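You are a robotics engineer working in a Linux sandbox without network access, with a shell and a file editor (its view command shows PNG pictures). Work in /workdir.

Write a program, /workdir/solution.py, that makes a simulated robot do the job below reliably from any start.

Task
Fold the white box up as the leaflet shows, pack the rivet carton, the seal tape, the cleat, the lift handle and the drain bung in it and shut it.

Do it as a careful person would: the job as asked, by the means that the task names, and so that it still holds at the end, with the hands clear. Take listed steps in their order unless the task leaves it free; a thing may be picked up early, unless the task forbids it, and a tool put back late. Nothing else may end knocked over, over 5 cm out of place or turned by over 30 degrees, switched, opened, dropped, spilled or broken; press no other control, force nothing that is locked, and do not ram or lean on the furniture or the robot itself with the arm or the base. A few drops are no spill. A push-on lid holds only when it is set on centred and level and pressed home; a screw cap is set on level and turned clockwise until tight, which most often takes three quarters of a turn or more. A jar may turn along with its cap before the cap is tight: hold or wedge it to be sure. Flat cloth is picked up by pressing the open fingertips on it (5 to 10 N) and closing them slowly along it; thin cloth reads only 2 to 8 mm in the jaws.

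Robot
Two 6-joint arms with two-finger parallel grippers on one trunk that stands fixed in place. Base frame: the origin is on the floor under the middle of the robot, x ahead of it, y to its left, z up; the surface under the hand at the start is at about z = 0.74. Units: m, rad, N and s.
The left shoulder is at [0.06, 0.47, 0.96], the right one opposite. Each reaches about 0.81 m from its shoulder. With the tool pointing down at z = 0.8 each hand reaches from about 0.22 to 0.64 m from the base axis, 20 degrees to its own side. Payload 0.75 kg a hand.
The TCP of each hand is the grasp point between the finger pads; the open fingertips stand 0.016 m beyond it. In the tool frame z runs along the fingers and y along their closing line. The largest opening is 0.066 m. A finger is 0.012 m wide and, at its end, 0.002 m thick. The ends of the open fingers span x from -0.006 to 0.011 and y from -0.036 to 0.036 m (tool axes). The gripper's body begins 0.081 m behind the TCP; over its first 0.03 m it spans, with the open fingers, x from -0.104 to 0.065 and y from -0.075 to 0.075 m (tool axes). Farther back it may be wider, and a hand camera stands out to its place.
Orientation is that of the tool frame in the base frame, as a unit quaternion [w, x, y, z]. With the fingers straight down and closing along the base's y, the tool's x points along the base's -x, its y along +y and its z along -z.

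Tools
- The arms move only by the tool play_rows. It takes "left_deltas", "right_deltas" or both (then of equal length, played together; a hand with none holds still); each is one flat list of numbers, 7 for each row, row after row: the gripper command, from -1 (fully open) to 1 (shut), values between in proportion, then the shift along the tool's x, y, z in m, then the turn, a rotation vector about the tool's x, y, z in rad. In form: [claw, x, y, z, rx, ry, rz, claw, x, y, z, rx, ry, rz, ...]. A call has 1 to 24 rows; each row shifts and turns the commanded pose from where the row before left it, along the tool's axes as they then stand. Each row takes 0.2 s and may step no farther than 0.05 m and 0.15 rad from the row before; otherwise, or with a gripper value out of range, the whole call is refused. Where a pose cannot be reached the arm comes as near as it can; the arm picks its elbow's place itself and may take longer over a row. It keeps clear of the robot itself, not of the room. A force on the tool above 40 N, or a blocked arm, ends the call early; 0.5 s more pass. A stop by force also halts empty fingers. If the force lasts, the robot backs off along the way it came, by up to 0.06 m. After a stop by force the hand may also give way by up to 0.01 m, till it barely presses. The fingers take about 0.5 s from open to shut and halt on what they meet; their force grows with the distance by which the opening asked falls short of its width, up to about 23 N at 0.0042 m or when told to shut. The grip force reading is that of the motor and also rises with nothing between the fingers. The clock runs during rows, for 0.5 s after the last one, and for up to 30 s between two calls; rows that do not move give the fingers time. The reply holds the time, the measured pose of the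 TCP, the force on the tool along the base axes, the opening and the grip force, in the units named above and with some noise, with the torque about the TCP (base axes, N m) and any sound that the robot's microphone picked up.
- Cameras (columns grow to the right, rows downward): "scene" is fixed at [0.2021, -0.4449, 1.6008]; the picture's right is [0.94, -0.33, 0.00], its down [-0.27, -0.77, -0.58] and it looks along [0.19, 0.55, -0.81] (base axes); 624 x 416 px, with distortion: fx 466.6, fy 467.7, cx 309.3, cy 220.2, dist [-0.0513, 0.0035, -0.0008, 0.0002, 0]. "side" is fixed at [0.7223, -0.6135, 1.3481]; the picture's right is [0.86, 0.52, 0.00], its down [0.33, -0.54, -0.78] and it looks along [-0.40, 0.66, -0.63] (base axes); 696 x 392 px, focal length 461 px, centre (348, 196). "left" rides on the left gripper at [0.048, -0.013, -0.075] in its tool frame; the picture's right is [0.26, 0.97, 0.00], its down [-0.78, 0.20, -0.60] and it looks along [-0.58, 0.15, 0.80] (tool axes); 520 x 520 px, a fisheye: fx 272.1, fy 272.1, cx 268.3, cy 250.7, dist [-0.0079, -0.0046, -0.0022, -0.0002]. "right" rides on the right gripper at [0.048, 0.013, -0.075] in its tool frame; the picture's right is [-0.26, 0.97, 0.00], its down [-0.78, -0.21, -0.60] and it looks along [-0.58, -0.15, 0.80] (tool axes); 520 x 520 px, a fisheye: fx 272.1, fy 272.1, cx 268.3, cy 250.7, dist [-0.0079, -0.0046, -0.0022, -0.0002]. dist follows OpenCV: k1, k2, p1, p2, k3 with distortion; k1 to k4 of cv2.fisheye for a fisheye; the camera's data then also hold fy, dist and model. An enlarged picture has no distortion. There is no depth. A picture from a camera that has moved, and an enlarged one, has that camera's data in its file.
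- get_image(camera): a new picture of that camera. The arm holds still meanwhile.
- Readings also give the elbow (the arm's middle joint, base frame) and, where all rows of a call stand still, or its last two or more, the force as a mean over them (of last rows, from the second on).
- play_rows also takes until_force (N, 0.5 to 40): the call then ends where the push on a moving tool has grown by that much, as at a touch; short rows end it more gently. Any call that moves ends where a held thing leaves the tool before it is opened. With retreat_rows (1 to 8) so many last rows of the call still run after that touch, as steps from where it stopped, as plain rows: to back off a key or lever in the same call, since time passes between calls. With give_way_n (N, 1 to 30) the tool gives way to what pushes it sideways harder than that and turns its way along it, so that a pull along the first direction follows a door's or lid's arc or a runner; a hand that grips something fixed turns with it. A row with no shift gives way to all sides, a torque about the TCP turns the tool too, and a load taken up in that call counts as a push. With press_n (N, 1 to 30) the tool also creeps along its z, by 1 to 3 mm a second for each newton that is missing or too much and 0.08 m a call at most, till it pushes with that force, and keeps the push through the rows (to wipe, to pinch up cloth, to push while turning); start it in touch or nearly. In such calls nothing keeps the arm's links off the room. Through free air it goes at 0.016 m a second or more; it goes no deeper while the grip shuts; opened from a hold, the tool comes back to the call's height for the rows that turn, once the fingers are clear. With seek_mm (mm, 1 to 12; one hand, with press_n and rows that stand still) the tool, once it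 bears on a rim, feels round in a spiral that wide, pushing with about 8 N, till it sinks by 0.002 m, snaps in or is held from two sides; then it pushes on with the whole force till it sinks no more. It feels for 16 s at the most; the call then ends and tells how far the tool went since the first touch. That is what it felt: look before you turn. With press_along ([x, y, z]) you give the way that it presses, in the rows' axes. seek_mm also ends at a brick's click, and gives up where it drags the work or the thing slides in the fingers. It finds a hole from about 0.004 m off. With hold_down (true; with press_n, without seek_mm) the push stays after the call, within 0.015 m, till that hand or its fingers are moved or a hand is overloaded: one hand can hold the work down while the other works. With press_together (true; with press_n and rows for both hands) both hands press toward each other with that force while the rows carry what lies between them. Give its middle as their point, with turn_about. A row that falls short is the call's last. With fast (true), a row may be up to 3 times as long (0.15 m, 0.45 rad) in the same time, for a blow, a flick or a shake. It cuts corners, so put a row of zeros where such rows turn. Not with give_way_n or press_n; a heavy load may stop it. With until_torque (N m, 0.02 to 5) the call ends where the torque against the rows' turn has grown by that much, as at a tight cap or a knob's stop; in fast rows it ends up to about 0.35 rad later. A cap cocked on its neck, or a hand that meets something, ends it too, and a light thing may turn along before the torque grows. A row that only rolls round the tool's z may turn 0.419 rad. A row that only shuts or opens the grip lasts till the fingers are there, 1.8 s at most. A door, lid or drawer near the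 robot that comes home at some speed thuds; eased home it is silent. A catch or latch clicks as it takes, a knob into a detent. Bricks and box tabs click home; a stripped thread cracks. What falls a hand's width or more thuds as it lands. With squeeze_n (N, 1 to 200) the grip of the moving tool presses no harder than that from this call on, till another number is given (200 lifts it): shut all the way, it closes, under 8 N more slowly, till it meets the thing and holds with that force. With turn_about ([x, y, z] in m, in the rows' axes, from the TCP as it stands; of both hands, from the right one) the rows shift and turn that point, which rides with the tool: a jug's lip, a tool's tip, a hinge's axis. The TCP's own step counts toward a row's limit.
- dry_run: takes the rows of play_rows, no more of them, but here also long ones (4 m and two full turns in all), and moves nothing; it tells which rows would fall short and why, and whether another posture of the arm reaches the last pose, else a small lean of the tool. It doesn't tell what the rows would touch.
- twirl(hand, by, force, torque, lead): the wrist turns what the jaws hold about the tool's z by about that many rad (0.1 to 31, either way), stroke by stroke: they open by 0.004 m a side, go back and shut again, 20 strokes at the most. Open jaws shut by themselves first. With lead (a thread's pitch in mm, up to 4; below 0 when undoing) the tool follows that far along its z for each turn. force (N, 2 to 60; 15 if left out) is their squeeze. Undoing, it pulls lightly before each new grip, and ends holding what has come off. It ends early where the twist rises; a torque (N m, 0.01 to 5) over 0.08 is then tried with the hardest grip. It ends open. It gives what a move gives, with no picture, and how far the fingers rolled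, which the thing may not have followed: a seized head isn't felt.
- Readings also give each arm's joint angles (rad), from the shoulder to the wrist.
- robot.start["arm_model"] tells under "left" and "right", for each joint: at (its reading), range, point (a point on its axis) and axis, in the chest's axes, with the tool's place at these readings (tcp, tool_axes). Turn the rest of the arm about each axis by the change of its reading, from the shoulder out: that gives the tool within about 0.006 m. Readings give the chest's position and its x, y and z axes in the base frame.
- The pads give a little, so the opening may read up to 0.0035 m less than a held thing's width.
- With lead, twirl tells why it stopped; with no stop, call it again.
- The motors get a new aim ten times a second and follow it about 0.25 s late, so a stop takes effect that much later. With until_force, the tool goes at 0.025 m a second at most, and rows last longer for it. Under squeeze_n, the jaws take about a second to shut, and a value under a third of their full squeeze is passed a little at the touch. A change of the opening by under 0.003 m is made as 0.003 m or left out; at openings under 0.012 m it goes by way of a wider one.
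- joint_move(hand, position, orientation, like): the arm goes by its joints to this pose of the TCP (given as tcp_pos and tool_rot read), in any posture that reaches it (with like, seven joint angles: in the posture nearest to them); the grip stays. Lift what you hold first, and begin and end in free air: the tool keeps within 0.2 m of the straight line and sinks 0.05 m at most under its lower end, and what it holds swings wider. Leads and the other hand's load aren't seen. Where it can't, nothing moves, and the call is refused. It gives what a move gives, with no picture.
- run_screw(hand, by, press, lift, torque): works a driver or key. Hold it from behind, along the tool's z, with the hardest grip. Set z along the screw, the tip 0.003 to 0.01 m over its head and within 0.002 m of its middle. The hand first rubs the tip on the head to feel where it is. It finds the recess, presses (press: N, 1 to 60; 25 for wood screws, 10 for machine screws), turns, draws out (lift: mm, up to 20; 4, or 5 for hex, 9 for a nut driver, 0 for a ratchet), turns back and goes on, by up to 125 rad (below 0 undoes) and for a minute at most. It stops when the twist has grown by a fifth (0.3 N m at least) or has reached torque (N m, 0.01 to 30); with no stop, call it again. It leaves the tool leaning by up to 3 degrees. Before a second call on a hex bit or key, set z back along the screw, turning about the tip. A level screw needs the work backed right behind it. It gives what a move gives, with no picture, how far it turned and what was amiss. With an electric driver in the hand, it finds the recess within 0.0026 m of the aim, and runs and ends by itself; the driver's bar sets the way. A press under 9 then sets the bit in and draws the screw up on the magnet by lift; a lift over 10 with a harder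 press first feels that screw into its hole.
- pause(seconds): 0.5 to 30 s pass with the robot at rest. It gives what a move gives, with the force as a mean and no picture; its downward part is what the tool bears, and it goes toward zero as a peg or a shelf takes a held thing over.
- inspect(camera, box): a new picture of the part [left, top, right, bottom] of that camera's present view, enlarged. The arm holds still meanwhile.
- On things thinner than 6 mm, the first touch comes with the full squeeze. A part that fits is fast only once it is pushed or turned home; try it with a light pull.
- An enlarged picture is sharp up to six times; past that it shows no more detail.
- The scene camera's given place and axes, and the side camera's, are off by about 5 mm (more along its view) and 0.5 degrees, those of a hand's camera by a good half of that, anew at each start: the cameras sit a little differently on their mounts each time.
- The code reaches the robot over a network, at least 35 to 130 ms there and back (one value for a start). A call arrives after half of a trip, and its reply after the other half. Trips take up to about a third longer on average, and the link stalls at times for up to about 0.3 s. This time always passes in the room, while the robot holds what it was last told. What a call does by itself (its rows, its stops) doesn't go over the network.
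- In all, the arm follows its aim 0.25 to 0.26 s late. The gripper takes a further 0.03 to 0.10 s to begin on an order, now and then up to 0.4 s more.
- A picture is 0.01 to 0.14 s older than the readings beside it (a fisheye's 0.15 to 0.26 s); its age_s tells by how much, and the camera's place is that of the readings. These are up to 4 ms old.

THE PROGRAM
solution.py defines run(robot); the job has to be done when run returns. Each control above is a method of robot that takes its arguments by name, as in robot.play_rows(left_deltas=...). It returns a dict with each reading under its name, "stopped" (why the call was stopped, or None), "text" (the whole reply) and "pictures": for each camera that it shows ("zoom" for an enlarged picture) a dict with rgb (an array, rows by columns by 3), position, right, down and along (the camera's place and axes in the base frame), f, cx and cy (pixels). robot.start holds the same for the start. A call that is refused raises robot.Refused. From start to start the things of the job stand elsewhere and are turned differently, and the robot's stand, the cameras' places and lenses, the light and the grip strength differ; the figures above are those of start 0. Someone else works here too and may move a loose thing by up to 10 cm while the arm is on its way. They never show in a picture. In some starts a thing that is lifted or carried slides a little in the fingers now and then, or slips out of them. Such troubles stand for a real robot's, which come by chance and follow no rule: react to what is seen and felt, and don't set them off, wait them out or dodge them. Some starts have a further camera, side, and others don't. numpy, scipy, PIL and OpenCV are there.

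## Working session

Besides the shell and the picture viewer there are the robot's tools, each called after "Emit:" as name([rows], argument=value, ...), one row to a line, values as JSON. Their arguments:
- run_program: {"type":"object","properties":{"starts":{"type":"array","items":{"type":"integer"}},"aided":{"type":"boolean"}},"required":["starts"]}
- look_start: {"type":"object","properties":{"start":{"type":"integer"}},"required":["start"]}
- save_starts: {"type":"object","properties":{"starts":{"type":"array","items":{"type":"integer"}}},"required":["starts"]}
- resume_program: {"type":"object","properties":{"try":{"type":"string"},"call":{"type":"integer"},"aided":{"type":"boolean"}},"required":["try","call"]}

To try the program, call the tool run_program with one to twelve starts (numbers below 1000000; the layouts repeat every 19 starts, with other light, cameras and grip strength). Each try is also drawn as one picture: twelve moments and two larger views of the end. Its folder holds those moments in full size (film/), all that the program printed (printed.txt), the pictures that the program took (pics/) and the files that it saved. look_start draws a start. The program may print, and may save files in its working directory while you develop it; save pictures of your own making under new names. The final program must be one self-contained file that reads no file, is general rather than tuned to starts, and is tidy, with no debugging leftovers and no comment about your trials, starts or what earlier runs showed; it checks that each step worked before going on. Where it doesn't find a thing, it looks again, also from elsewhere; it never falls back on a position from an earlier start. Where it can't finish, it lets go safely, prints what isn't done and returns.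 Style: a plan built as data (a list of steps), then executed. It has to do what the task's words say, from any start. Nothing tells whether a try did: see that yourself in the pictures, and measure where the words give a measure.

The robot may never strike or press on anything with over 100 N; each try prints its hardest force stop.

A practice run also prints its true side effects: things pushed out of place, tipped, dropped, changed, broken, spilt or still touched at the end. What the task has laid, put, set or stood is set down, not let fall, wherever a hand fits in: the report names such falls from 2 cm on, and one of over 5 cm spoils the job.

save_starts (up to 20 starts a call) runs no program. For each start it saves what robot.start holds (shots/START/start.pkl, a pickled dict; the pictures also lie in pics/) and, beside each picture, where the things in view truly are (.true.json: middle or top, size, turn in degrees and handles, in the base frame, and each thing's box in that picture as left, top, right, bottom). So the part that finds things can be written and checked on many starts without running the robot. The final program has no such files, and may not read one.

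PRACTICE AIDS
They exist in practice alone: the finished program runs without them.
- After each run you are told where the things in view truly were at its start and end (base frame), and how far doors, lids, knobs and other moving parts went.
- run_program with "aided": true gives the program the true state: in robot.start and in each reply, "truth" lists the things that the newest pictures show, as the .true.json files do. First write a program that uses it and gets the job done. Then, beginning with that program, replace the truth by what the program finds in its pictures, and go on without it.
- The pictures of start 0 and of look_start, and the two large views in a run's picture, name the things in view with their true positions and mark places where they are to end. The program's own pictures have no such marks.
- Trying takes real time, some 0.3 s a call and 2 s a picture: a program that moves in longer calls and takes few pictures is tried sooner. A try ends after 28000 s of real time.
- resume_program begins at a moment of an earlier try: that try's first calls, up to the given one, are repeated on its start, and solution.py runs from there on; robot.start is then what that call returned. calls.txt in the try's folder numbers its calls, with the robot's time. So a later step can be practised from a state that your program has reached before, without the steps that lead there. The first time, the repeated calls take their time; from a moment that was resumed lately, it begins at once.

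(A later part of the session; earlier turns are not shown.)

```bash
cd /workdir && bash dev/p.sh 103 | head -50; cat /tmp/evw_after.txt
```

```text
plan right (180, -32, 25) False
thing 510 cleat 0.94 off[2 1]0 tilt 0
513 take | r [290.6 -149.3 6.7] e[0.5 0.1 0.8] F[-6.7 -4.6 2.5] g47.1
514 shut | r [294. -147.8 9.3] e[3.9 1.7 3.4] F[-0.8 -0.3 1.3] g17.1
519 drop | r [307.9 -175.6 8.8] e[-1.7 2.2 2.9] F[-7. -5.9 2.2] g17.1
plan right (180, -32, 0) True
thing 522 cleat 0.94 off[2 0]0 tilt 0
525 take | r [307.9 -175.7 7. ] e[-0.4 0. 1.1] F[-7.3 -4.5 2.2] g30.0
526 shut | r [309.7 -175.7 8. ] e[1.5 0.1 2. ] F[-2.1 -1.3 1.4] g17.1
528 step | r [282. -148.3 87.1] e[-1.9 3. -4. ] F[8.7 6.6 -2.2] g17.1
pic 529 off[12 0]2 far=90 fbe=86 ffe=90 flap=64 front=89 inner=88 nw=92 top=91
530 step | r [254. -124.2 86. ] e[-4.5 4.2 -5.4] F[7.7 6.3 -3. ] g17.1
pic 531 off[12 0]2
532 step | r [231.9 -109. 86.9] e[-0.1 -1.8 -4.7] F[7.4 6.7 -2.2] g17.1
pic 533 off[12 0]2 nfe=90
534 step | r [203.6 -87.8 87.9] e[-1. -0. -4.] F[6.8 6.6 -2.7] g17.1
pic 535 off[12 0]2 fw=94
536 step | r [175.7 -71.1 87. ] e[-0.8 -1. -5.1] F[6.7 5.9 -3.4] g17.1
pic 537 off[12 0]2
538 step | r [148. -55.1 87.1] e[0.4 -0.9 -5.2] F[6.2 6.2 -2.3] g17.1
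pic 539 off[-4 4]-1 back=36
540 step | r [119.6 -40.4 88.1] e[1.3 -0.3 -4.4] F[5.3 6. -3.3] g17.1
pic 541 off[-33 11]-3
542 step | r [89. -28.4 88.9] e[0.6 -0.5 -3.9] F[7. 7. -3.6] g17.1
pic 543 off[-65 24]-1
544 step | r [65.9 -20.8 89. ] e[7.6 -3.3 -4. ] F[6.4 6.8 -2.7] g17.1
pic 545 off[-86 35]2
546 step | r [26.5 -6.7 91.9] e[-1.5 2.3 -1.3] F[2.4 7.1 -2.2] g17.1
pic 547 off[-92 42]6
548 step | r [-3.6 -2.4 92.2] e[-1.2 -0.1 -1.2] F[4.2 5.9 -2.3] g17.1
pic 549 off[-92 42]6
550 step | r [-34.3 1.2 93.4] e[-1.5 -1.4 -0.3] F[3.5 6. -2.8] g17.1
pic 551 off[-92 42]6 near=90
552 step | r [-65.2 6.7 91.5] e[-2.2 1. -2.4] F[2.7 6.7 -1.8] g17.1
pic 553 off[-92 42]6
File "solution.py", line 1997, in pack
self.shift(thing, hand, grip, place)
File "solution.py", line 2029, in shift
rig.move(speed=0.12, squeeze=squeeze, **{hand: path})
File "solution.py", line 2267, in stepwise
raise SystemError
SystemError

== 553 end
098_start247 30 d27@585
098_start251 25 lid86/94@556
098_start254 26 lid86/93@565
098_start256 33 flap49/66@606
098_start258 34 nfe95/86@283 lid36/49@712 flap78/66@712 lid4/9@733 flap11/73@733 lid10/21@757 flap84/73@757
098_start259 26 lid86/94@578
098_start261 25 d9@125 d10@141 d10@155 d10@168 d10@182 d9@196 d9@212 d9@219 d10@259 d9@283 d12@293 d15@298 d10@307 d11@311 d11@320 d11@345 d10@354 d10@358 d9@367 d10@371 d10@380 d10@498
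098_start264 25 d15@515
098_start265 26 lid84/94@596
099_start266 25 lid82/93@537
099_start269 25 lid86/94@515
099_start270 25 lid86/94@579
099_start272 25 lid84/93@531
099_start275 31 lid86/93@803
099_start277 26 fw86/94@341 lid86/94@585
099_start278 26 d23@293 fw62/74@302 fw79/95@315 lid84/94@516
099_start280 30 d11@316 d10@343 d9@357 nw68/78@401 d9@415 back80/88@599
099_start281 25 lid86/95@568
099_start284 25 lid82/93@570
100_start275 25 lid88/94@654
100_start286 25 fw90/95@311 lid88/95@489
100_start287 28 nw70/89@404 lid72/93@573
100_start290 25 lid80/93@576
100_start293 25 lid84/94@505
100_start295 25 lid86/93@578
100_start298 26 lid84/94@551
100_start301 26 lid84/95@586
100_start302 25 lid86/93@491
102_start305 28 fw90/95@373 lid84/94@549
102_start312 31 far82/87@104 fbe1/-12@104 lid86/95@793
857 looks 67 bad 443 s
```

```bash
cd /workdir && D=runs/103_start312; python3 dev/mont.py 3 480 $D/p535_side.jpg $D/p537_side.jpg $D/p539_side.jpg $D/p541_side.jpg $D/p543_side.jpg $D/p545_side.jpg
```

```text
(no output)
```

View /workdir/pics/a.png

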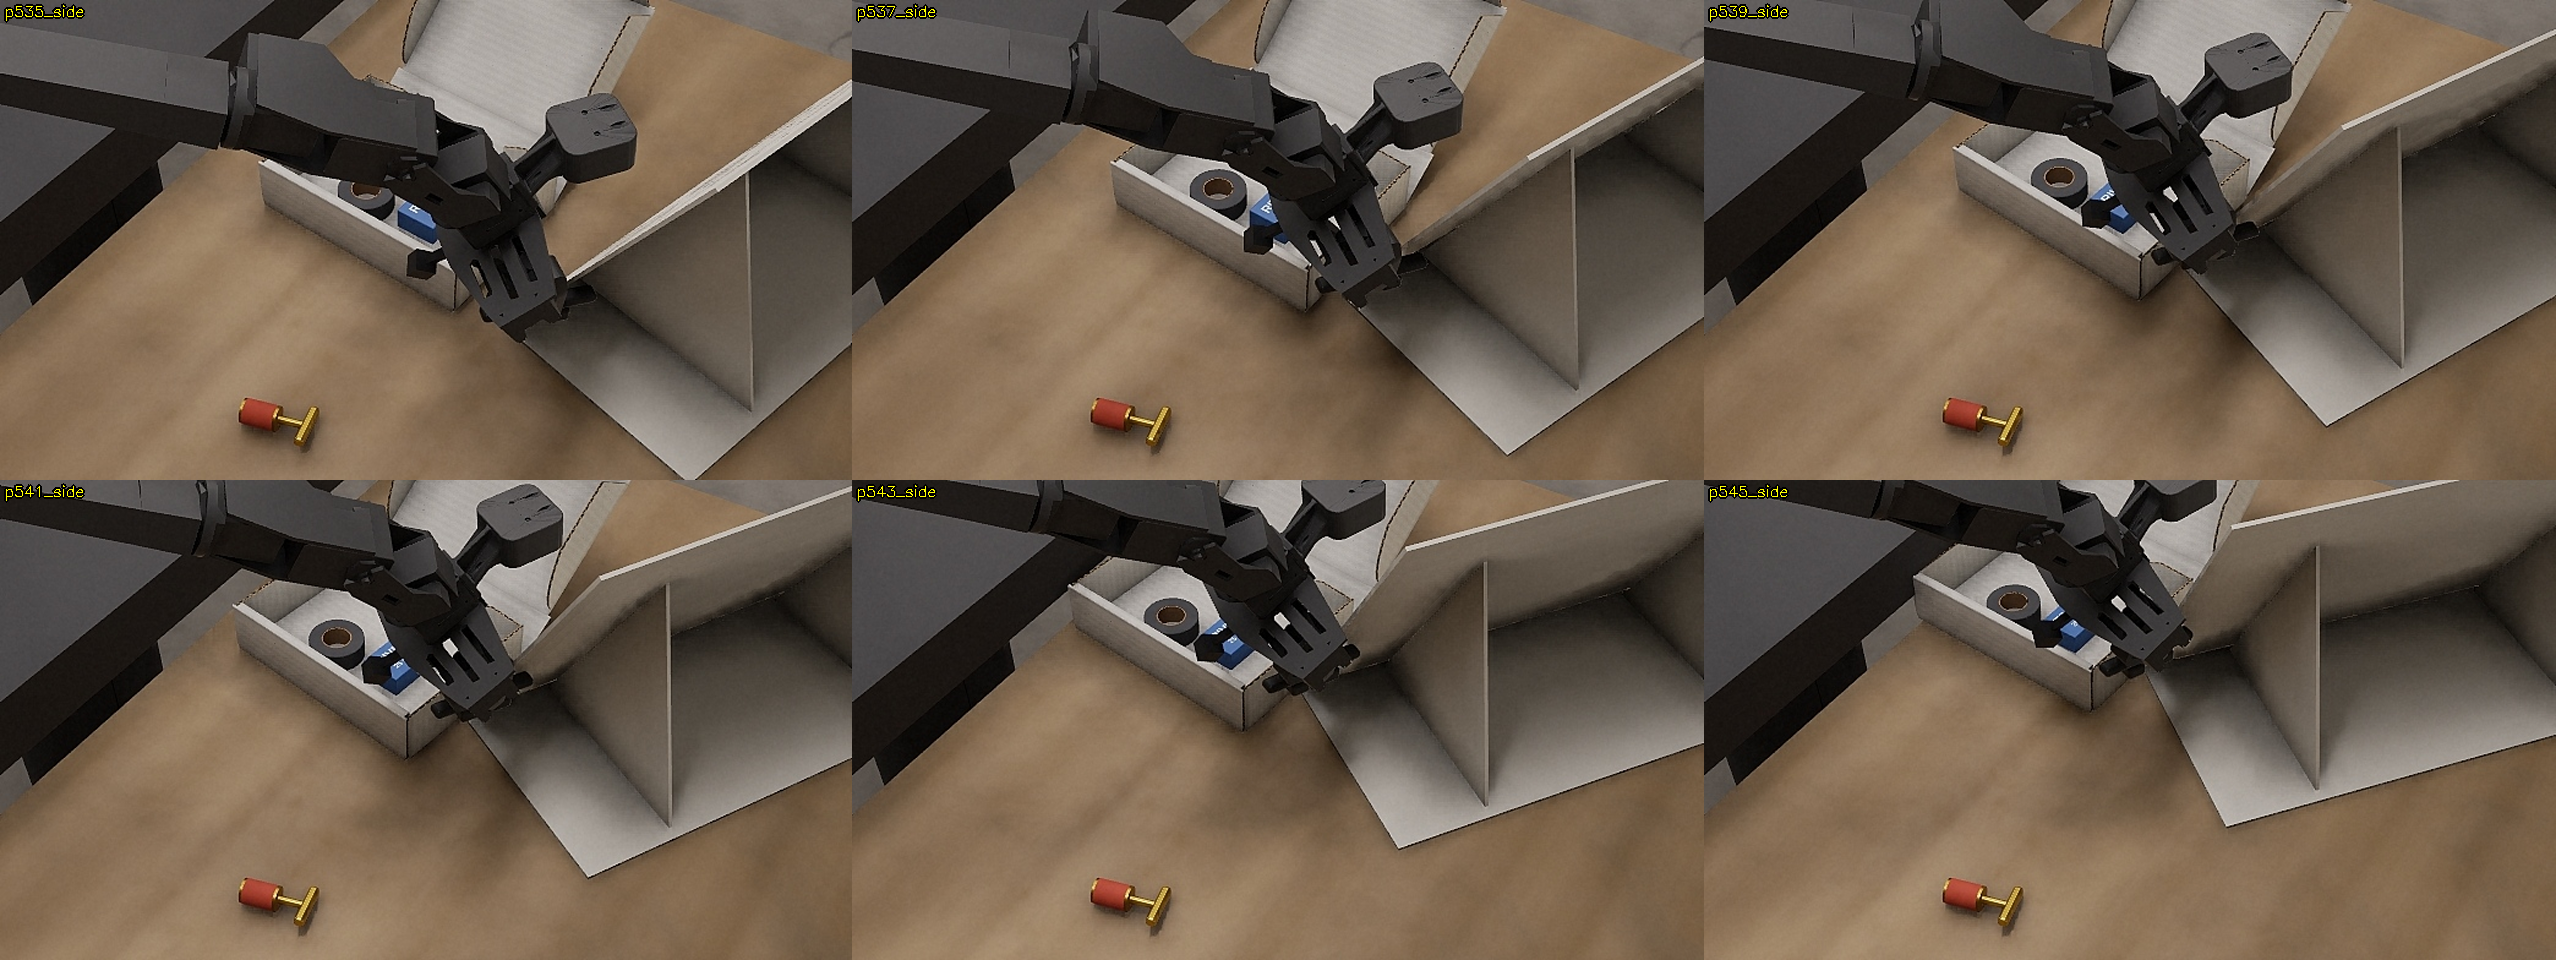

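```bash
cd /workdir && cat dev/moved.py; cat > /tmp/c4.py <<'E'
import glob,pickle,os,sys,numpy as np
for d in sorted(d for a in sys.argv[1:] for d in glob.glob(f'runs/{a}*')):
    if not os.path.exists(d+'/log.pkl'): continue
    log=pickle.load(open(d+'/log.pkl','rb')); L={}; out=[]
    for e in log:
        for t in e.get('truth') or []:
            if 'leaflet' in t['name']:
                k=t['centre'][1]>-0.15; p=np.r_[t['centre'][:2],t['yaw']]
                if k in L and (np.linalg.norm(p[:2]-L[k][-1][:2])>0.003): out.append(f"@{e['n']} {((p-L[k][0])*[1000,1000,1]).round().astype(int)}"); L[k].append(p)
                L.setdefault(k,[p])
    if out: print(os.path.basename(d),*out)
E
python3 /tmp/c4.py 095 096 097 098 099 100 102 103; sed -n 1125,1160p /tmp/solution_101.py
```

```text
import pickle,glob,numpy as np,re
for d in sorted(glob.glob('runs/094*')+glob.glob('runs/088*')+glob.glob('runs/079*')):
    L=pickle.load(open(d+'/log.pkl','rb')); last={}; out=[]
    snaps=[(int(a),b) for a,b in re.findall(r'== snap (\d+) (.*) t=',open(d+'/out.txt').read())]
    for e in L:
        for t in e.get('truth') or []:
            if not t['name'].startswith(('white','lamp','cube')) and 'centre' in t:
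                c=np.array(t['centre'])
                step=next(b for a,b in snaps if a>=e['n'])
                if t['name'] in last and np.linalg.norm(c-last[t['name']][1])>0.004 and c[2]<0.7515+0.01*(t['name'] not in 'rivet carton seal tape cleat lift handle drain bung'): out.append(f"{t['name']} {last[t['name']][0]}-{e['n']} ({step[:22]}) {(last[t['name']][1][:2]*1000).astype(int)}>{(c[:2]*1000).astype(int)}")
                last[t['name']]=e['n'],c
    if out: print(d[5:],'; '.join(out)[:200])
095_start242 @460 [4 6 1]
097_start242 @467 [ 4 15 -1]
099_start275 @691 [15 -3  1] @702 [16  1  1]
099_start281 @165 [ 3 -1 -1]
102_start312 @560 [ 1 25 -4] @594 [-32  23 -11] @625 [-57 105 -21]
103_start312 @533 [-11   8  -4] @535 [-27  20  -9] @537 [-41  31 -13] @539 [-54  41 -17] @541 [-70  50 -22] @543 [-89  54 -26] @545 [-101   60  -30]
        """The hands' goals row by row; a hand whose list is shorter waits at its last."""
        out = [{h: self.goal[h] for h in paths}]
        for k in range(max(map(len, paths.values()))):
            ends = {h: path[min(k, len(path) - 1)] for h, path in paths.items()}
            legs = {h: (out[-1][h], g.but(gap=out[-1][h].gap if g.gap is None else g.gap)) for h, g in ends.items()}
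            n = int(np.ceil(max(max(np.linalg.norm(b.p - a.p) / (0.2 * speed), np.linalg.norm(b.push - a.push) / 6,
                                    np.linalg.norm(rotv(a.r.T @ b.r)) / 0.13, 1) for a, b in legs.values())))
            out += [{h: a.towards(b, j / n) for h, (a, b) in legs.items()} for j in range(1, n + 1)]
        return out[1:]

    def guard(self, stations):
        """Refuse a move that would lead into the table, the deck or the other arm."""
        now = self.rooms(**self.goal)
        for station in stations[::-2]:
            for kind, room in self.rooms(**self.goal | station).items():
                if room < min(TOUCHING.get(kind.split()[-1], -1), now[kind] - 0.002):
                    raise Trouble(f"no room ({kind})")


# ---------------------------------------------------------------- the hands' moves, in the box's own axes
SIDES = {-1: "near", 1: "far"}
CARRY = 0.085


def lean(degrees, heading):
    """The fingers' direction: down, and leaning so far towards that heading (degrees)."""
    a, b = np.radians([degrees, heading])
    return np.array([np.sin(a) * np.cos(b), np.sin(a) * np.sin(b), -np.cos(a)])


def level(heading):
    return lean(90, heading)


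def polar(radius, degrees):
    return radius * np.array([np.cos(np.radians(degrees)), np.sin(np.radians(degrees))])
```

```bash
cd /workdir && cat > /tmp/e.py <<'E'
exec(open('dev/ed.py').read())
ed('vision','''        light = cv2.GaussianBlur(np.sqrt(self.rgb.mean(2, dtype=np.float32)), (0, 0), 0.8)
        detail = cv2.GaussianBlur(np.abs(light - cv2.GaussianBlur(light, (0, 0), 1.6)), (0, 0), 1.0)
        smooth = cv2.erode(detail, None) < 2.6 * np.median(detail[brown]) if brown.any() else False
        return cv2.distanceTransform(np.uint8(brown & smooth), cv2.DIST_L2, 3)''',
'''        deep = cv2.distanceTransform(np.uint8(brown), cv2.DIST_L2, 3) > 6
        if deep.any():
            light = cv2.GaussianBlur(self.rgb.mean(2, dtype=np.float32), (0, 0), 0.8)
            detail = cv2.GaussianBlur(np.abs(light - cv2.GaussianBlur(light, (0, 0), 1.6)), (0, 0), 1.0)
            brown &= ~deep | (detail < 3.2 * np.median(detail[deep]))
        return cv2.distanceTransform(np.uint8(brown), cv2.DIST_L2, 3)''')
ed('rig','''    def travel(self, hand''','''    def detour(self, hand, a, b):
        """The way for a hand with a load, bowed towards the robot till both clear what stands on the table."""
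        way, load = self.way(hand, a, b), np.array([[*rz(k * np.pi / 6) @ [0.06, 0, -0.015], 0] for k in range(12)])

        def bowed(by):
            return [self.past_deck(hand, g.but([-by * np.sin(np.pi * k / len(way)), 0, 0])) for k, g in enumerate(way[:-1], 1)]

        def cost(by):
            return 0.02 * by - sum(min(0, self.room(**{hand: g}), self.ground.room(load + [*g.p, 0])) for g in bowed(by))

        return bowed(min(np.linspace(0, 0.5, 8) * np.linalg.norm(b.p - a.p), key=cost)) + [b]

    def travel(self, hand''')
ed('job','rig.way(hand, take.but(lift), drop.but(lift))','rig.detour(hand, take.but(lift), drop.but(lift))','rig.way(h, above, back','rig.detour(h, above, back')
E
python3 /tmp/e.py; python3 /tmp/r1.py | sed 's/np.float[0-9]*//g' | awk 'NR<5 || NR==16|| NR==17|| (NR>25 && NR<32)'; cat > /tmp/c5.py <<'E'
exec(open('/workdir/dev/vt.py').read())
j,log=load('102_start312',508); rig=j.rig
def G(n):
    t=rig.cal.tool('right',ik('right',read_pose(log[n]['r'],'right')))@TIP; return Goal(t[:3,3],t[:3,:3],0.017)
rig.ground.mark(j.loose_things(but=j.things['cleat']))
t=time.time(); D=rig.detour('right',G(529),G(531)); print(time.time()-t)
W=rig.way('right',G(529),G(531)); g=rig.ground
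im=cv2.cvtColor(np.uint8((g.free<0)*(60+g.height*700)),cv2.COLOR_GRAY2BGR); im=cv2.resize(im,None,fx=4,fy=4,interpolation=0)
P=lambda p:tuple(np.round((p[:2]-g.CENTRE+g.HALF)/g.CELL*4).astype(int))
for b in box_balls(j.box,.01): cv2.circle(im,P(b),1,(255,255,0),-1)
for w in W: cv2.circle(im,P(w.p),3,(0,0,255),-1)
for w in D: cv2.circle(im,P(w.p),3,(0,255,0),-1); print(w.p.round(3),round(rig.room(right=w)*1000))
cv2.imwrite('/workdir/pics/a.png',im[250:900,250:900])
E
python3 /tmp/c5.py;  (python3 dev/evw.py 097 098 099 100 102 > /tmp/evw_after.txt 2>&1 &)
```

```text
['scene', 'right', 'left', 'side'] {'back': (-4, 100), 'far wing': (-4, 100)}
387 843 40.744795495688074 -0.5815793880618327 [0.42 0.06]
-4 [(2.4), (15.2), (30.7), (5.3)]
4 [(-0.7), (17.3), (33.1), (2.9)]
100 [(-14.0), (-7.8), (-7.2), (-0.2)]
146 375 42.0 41.487826841014076
36 [(-92.6), (-28.7), (-39.6)]
38 [(-68.3), (-7.4), (2.3)]
40 [(-19.4), (-8.3), (-5.8)]
42 [(-2.8), (5.1), (-9.5)]
44 [(-25.5), (-0.2), (-13.4)]
46 [(-51.3), (-2.7), (-31.6)]
0.07757925987243652
[ 0.59 -0.11  0.83] 21
[ 0.54 -0.09  0.83] 18
[ 0.49 -0.06  0.83] 15
[ 0.44 -0.04  0.83] 12
[ 0.39 -0.02  0.83] 11
[ 0.36 -0.    0.83] 10
[0.33 0.01 0.83] 10
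[0.31 0.03 0.83] 11
[0.3  0.04 0.83] 12
[0.29 0.05 0.83] 13
[0.29 0.06 0.83] 15
[0.29 0.07 0.83] 18
[0.3  0.08 0.83] 20
```

View /workdir/pics/a.png

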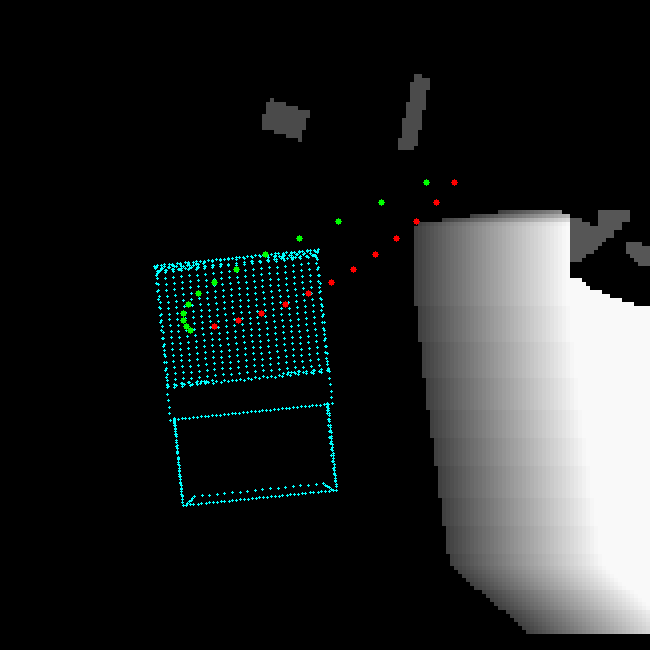

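```bash
cd /workdir && sleep 420; cat /tmp/evw_after.txt | cut -c1-150
```

```text
098_start247 30 d27@585
098_start251 25 lid86/94@556
098_start256 33 flap49/66@606
098_start258 34 nfe95/86@283 lid36/49@712 flap78/66@712 lid4/9@733 flap65/73@733 lid6/21@757 flap79/73@757
098_start259 26 lid86/94@578
098_start261 25 d9@125 d10@141 d10@155 d10@168 d10@182 d9@196 d9@212 d9@219 d10@259 d9@283 d12@293 d15@298 d10@307 d11@311 d11@320 d11@345 d10@354 d10
098_start264 25 d15@515
098_start265 26 lid84/94@596
099_start266 25 lid82/93@537
099_start269 25 lid86/94@515
099_start270 25 lid86/94@579
099_start272 25 lid86/93@531
099_start275 31 lid86/93@803
099_start277 26 fw86/94@341
099_start278 26 d23@293 fw62/74@302 fw79/95@315 lid84/94@516
099_start280 30 d11@316 d10@343 d9@357 nw68/78@401 d9@415
099_start281 25 lid86/95@568
099_start284 25 lid84/93@570
100_start275 25 lid86/94@654
100_start286 25 fw90/95@311 lid86/95@489
100_start290 25 lid84/93@576
100_start292 30 back80/88@547
100_start293 25 lid84/94@505
100_start298 26 lid84/94@551
100_start301 26 lid84/95@586
100_start302 25 lid86/93@491
102_start305 28 fw90/95@373 lid86/94@549
102_start312 31 lid86/95@793
857 looks 61 bad 397 s
```

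```bash
cd /workdir && cat > /tmp/r3.py <<'E'
__name__='x'
exec(open('/tmp/r1.py').read())
import os
def wings(b,V):
    out=[]
    for name in ('far wing','near wing'):
        pick=np.flatnonzero(CARRIED[EDGE_PANEL, INDEX[name]])
        out.append(round(max(sum(v.evidence(b.copy({name:a}),pick) for v in V) for a in range(-10,31,4))))
    return out
j,log=load('102_start305',549)
for fs in (('590_zoom','591_left','592_zoom'),('626_zoom','627_left','628_zoom')):
    V=views101(j,log,zip(fs,('scene','left','side'))); b=j.box.copy({'back':88,'lid':92}); locate(b,V,.025,dict.fromkeys(("back", "lid"), (0, 95))); print('bad',np.round(b.lid_angles),wings(b,V))
for d in sorted(d for a in '096 097 098 099 100 102'.split() for d in glob.glob(f'runs/{a}*')):
    run=os.path.basename(d)
    try: j,log=load(run)
    except Exception: continue
    n=max(n for n,e in log.items() if 'watch' in e)
    b,V,loose,es=watch_at(run,n)
    if loose and 'lid' in loose:
        m,s=locate(b,V,.025,loose); tb,_=true_box(es,b); print(run[:3],run[-3:],len(V),np.round(b.lid_angles[:2]),round(tb['lid']),wings(b,V),f'{m.sum()}/{s.sum()}',end=' | ')
E
python3 /tmp/r3.py
```

```text
bad [84. 84. 88.] [79, -93]
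bad [88. 82. 88.] [67, -84]
098 247 3 [88. 90.] 94 [-85, -36] 154/264 | 098 251 3 [92. 86.] 94 [-70, -65] 134/244 | 098 252 3 [84. 92.] 93 [-100, -69] 190/270 | 098 254 3 [88. 90.] 93 [-116, -64] 165/214 | 098 256 3 [84. 92.] 94 [-69, 3] 162/252 | 098 259 3 [92. 86.] 94 [-94, -77] 200/335 | 098 261 3 [88. 90.] 94 [-108, 6] 145/199 | 098 264 3 [88. 90.] 93 [-99, -9] 165/229 | 098 265 3 [92. 84.] 94 [-104, -46] 171/238 | 099 266 3 [92. 82.] 93 [-108, -57] 131/197 | 099 269 3 [92. 86.] 94 [-106, -33] 178/247 | 099 270 3 [92. 86.] 94 [-96, -43] 178/269 | 099 272 3 [92. 86.] 93 [-87, -46] 184/241 | 099 275 3 [92. 86.] 93 [-73, -44] 121/174 | 099 277 3 [88. 90.] 94 [-97, -61] 179/254 | 099 278 3 [92. 84.] 94 [-110, -51] 156/218 | 099 280 3 [84. 94.] 94 [-79, 5] 110/213 | 099 281 3 [92. 86.] 95 [-85, -57] 132/198 | 099 284 3 [88. 84.] 93 [-101, -80] 174/252 | 100 275 3 [92. 86.] 94 [-104, 1] 134/196 | 100 286 3 [92. 86.] 95 [-61, -36] 145/253 | 100 287 3 [88. 90.] 93 [-86, -55] 133/193 | 100 290 3 [88. 84.] 93 [-140, -57] 168/267 | 100 292 3 [80. 94.] 94 [-116, -43] 164/276 | 100 293 3 [88. 84.] 94 [-88, -87] 105/172 | 100 295 3 [88. 90.] 93 [-93, -4] 198/268 | 100 298 3 [88. 84.] 94 [-105, 13] 152/270 | 100 301 3 [88. 84.] 95 [-119, -75] 143/228 | 100 302 3 [92. 86.] 93 [-110, -53] 198/293 | 102 305 3 [92. 86.] 94 [-121, -78] 181/226 | 102 312 3 [92. 86.] 95 [-10, -15] 156/244 | 
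```

```bash
cd /workdir && cat > /tmp/e.py <<'E'
exec(open('dev/ed.py').read())
ed('vision','''def seek_lid(box''','''def splayed(box, views, name):
    """Whether a panel that should be folded is plainly seen sticking out."""
    pick = np.flatnonzero(EDGE_PANEL == INDEX[name])
    return max(sum(v.evidence(box.copy({name: angle}), pick) for v in views) for angle in range(-10, 31, 4)) > 35


def seek_lid(box''')
ed('job','''        self.box = box

    def find_box''','''        self.box = box
        return views

    def find_box''',
'''        """Fit the box to new pictures from the fixed cameras and these hands."""''','''        """Fit the box to new pictures from the fixed cameras and these hands; gives the pictures."""''',
'''from one side after another."""
        loose = {name: (-30 if "ear" in name else -4, 100) for name in creases}''',
'''from one side after another. A wing that was not yet turned cannot be square."""
        loose = {name: (-30 if "ear" in name else -4, min(self.box[name] + 55, 100) if "wing" in name else 100)
                 for name in creases}''',
'''            self.park("right")
            self.watch("left", shift=0.025, loose=dict.fromkeys(("back", "lid"), (0, 95)))
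        require(self.box["back"] + self.box["lid"] >= 170, "the lid does not stay shut")
''','''        self.park("right")
        views = self.watch("left", shift=0.025, loose=dict.fromkeys(("back", "lid"), (0, 95)))
        require(self.box["back"] + self.box["lid"] >= 170, "the lid does not stay shut")
        require(not any(splayed(self.box, views, side + " wing") for side in SIDES.values()), "a wing sticks out")
''')
E
python3 /tmp/e.py; cat > /tmp/r4.py <<'E'
exec(open('/workdir/dev/vt.py').read())
ims=[]
for run,n in (('102_start305',94),('100_start286',93)):
    b,V,loose,es=watch_at(run,n); tb,_=true_box(es,b); locate(b,V,.012,loose); name='far front ear'; print(b[name],tb[name],b['far'],tb['far'])
    pick=np.flatnonzero(CARRIED[EDGE_PANEL, INDEX[name]])
    for v in V: print(v.name,[round(float(v.evidence(b.copy({name:a}),pick))) for a in range(-30,21,4)])
    ims+=[drawm(v,b) for v in V]
sheet(ims,400,3)
import os
A=[]
for d in sorted(d for a in '098 099 100 102'.split() for d in glob.glob(f'runs/{a}*')):
    log=pickle.load(open(d+'/log.pkl','rb'))
    for k,e in enumerate(log):
        if 'watch' in e and e['watch'][1] and len(e['watch'][1])==3 and 'ear' in list(e['watch'][1])[1][-3:]:
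            tb,seen=true_box(log[k-e['watch'][0]+1:k+1],Box(0,0,0)); A+=[(short(n),round(tb[n])) for n in list(e['watch'][1])[1:] if n in seen]
for s in ('ffe','fbe','nfe','nbe'): print(s,sorted(a for n,a in A if n==s))
E
python3 /tmp/r4.py
```

```text
-6.000000000000001 -10.600000000000001 85.91424694616599 86.6
scene [-9, -13, -11, -1, 5, 6, 3, -1, -6, -3, 2, 6, 5]
left [0, 2, 4, 5, 5, 5, 4, 5, 5, 3, 0, -1, -1]
side [-9, -6, -6, -4, 5, 6, 2, -1, -4, -5, 3, 7, 7]
-9.725168675803626 -10.1 85.3385525585161 86.4
scene [-9, -5, -1, 5, 4, 6, 4, 1, 0, 7, 11, 8, 5]
left [2, 2, 4, 4, 5, 4, 4, 4, 4, 7, 3, 1, 0]
side [-9, -2, 7, 14, 7, 9, -2, -6, -7, -7, -7, -7, -5]
ffe [-27, -24, -19, -14, -14, -12, -12, -12, -12, -11, -11, -10, -10, -10, -10, -9, -9, -9, -9, -9, -9, -9, -8, -8, -8, -7, -7, -7, -7, -6, -4, -4, 1, 1]
fbe [-27, -24, -19, -14, -14, -13, -12, -12, -12, -12, -11, -10, -10, -10, -10, -10, -9, -9, -9, -9, -9, -9, -8, -8, -8, -7, -7, -7, -7, -6, -5, -4, 0, 0]
nfe [-15, -15, -14, -14, -13, -13, -13, -13, -13, -12, -12, -12, -12, -12, -11, -11, -11, -10, -10, -10, -10, -10, -9, -9, -9, -9, -8, -7, -7, -7, -6, -4]
nbe [-15, -15, -14, -14, -14, -14, -13, -13, -13, -13, -12, -12, -12, -12, -12, -11, -11, -11, -10, -10, -10, -10, -10, -10, -10, -9, -8, -7, -7, -7, -7, -4, 0]
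```

View /workdir/pics/a.png

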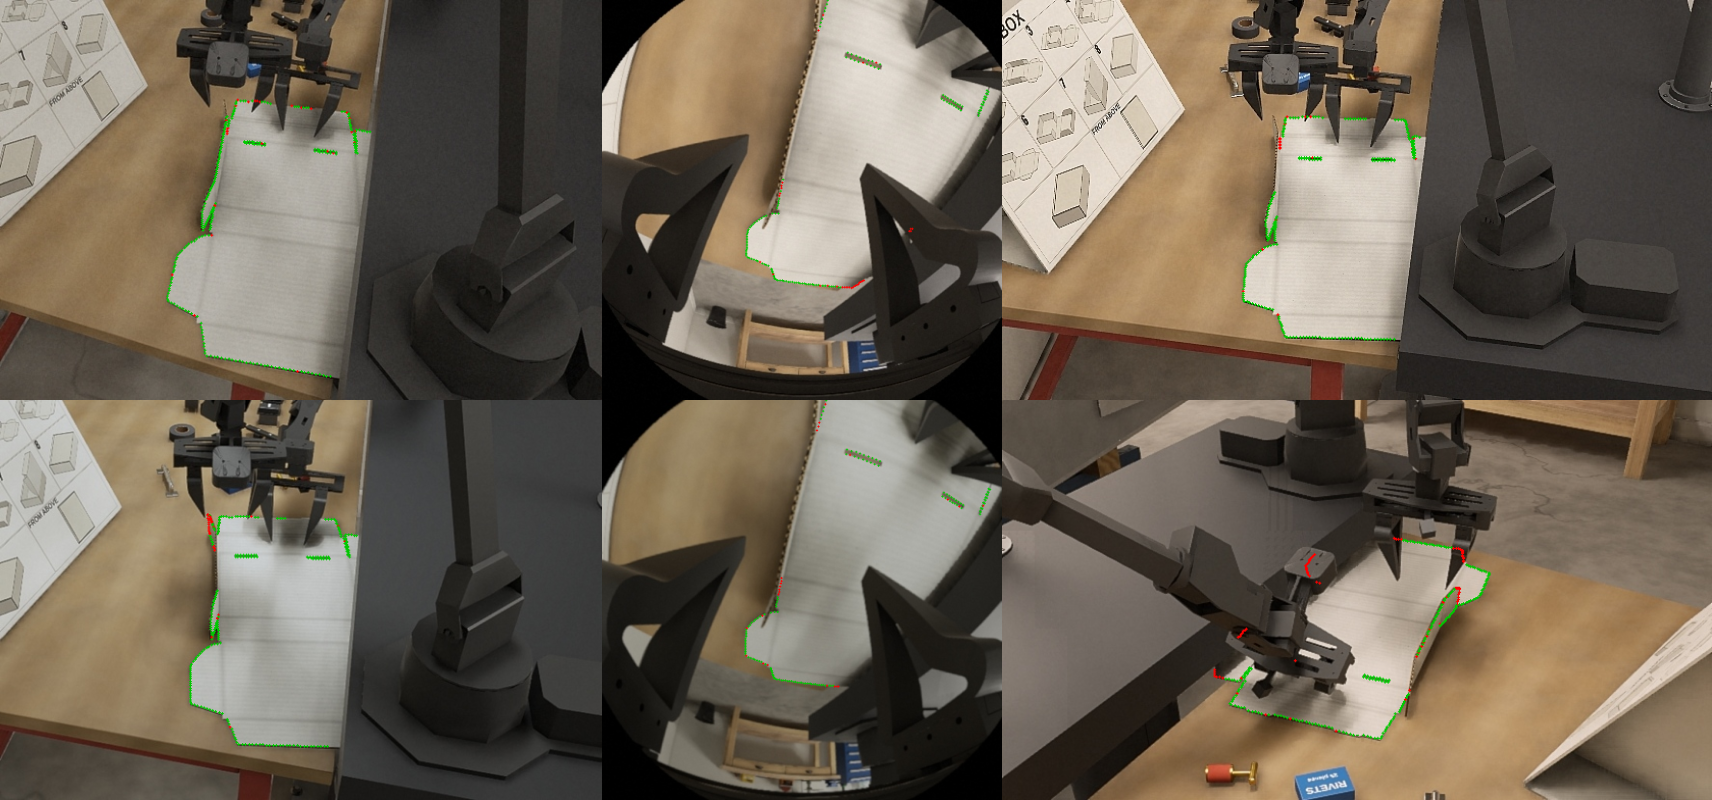

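```bash
cd /workdir && ls dev && wc -l dev/{base,vision,body,things,rig,moves,packing,job,tail}.py && bash dev/f.sh job raise_side
```

```text
all.py
base.py
body.py
body0.py
cal0.py
devtools.py
dry.py
dryall.sh
e1.py
e10.py
e11.py
e12.py
e13.py
e14.py
e15.py
e15_works.py
e16.py
e2.py
e3.py
e4.py
e5.py
e6.py
e7.py
e8.py
e9.py
ed.py
evs.py
evsight.py
evt.py
evw.py
f.sh
final.py
fing0.py
fing1.py
flatfit.py
geo0.py
inside.py
job.py
job_old.py
kin0.py
load.py
mk.py
mont.py
moved.py
moves.py
o.sh
off.py
p.sh
packing.py
parts.txt
poses.py
q0.py
rect0.py
rewatch.py
rig.py
sag0.py
sag1.py
sag2.py
sag3.py
simple.py
t.sh
t_top.py
t_vis.py
tail.py
things.py
tips.py
tscan.py
vision.py
vt.py
world.py
x1.py
x2.py
   171 dev/base.py
   476 dev/vision.py
   133 dev/body.py
   133 dev/things.py
   251 dev/rig.py
   255 dev/moves.py
    67 dev/packing.py
   679 dev/job.py
    31 dev/tail.py
  2196 total
    def raise_side(self, s):
        """Push the side over, well past upright, so that it springs back to upright."""
        rig, name, start = self.rig, SIDES[s], min(self.box[SIDES[s]], 80)
        self.make_room(lambda box: [side_hands(box, s)], rising=name)
        self.go("left", side_push(self.box, s, start, 12), 0.04)
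        self.hold(front_pins(self.box)[0])
        rig.move(speed=0.07, left=[side_push(self.box, s, start, 12)]
                 + [side_push(self.box, s, a) for a in np.linspace(start, 155, 10)])
        for angle in range(159, 176, 4):
            u, _, z = self.local("left")
            if np.degrees(np.arctan2(z - 3.3, abs(u) - 68.5)) < 147:
                rig.move(rest=2, left=side_push(self.box, s, angle))
        rig.wait(2)
        show("over", "left"), peek()
        rig.move(speed=0.08, left=[side_push(self.box, s, a, 4) for a in (125, 105, 86)] + [side_push(self.box, s, 70, 10)])
        self.box[name] = 87
        self.lift("left", by=0.07)
        self.watch("left", loose={name: (10, 120), ear_name(s, -1): (-50, 10), ear_name(s, 1): (-50, 10)})
        require(self.box[name] > 80, "the side does not stay up")
```

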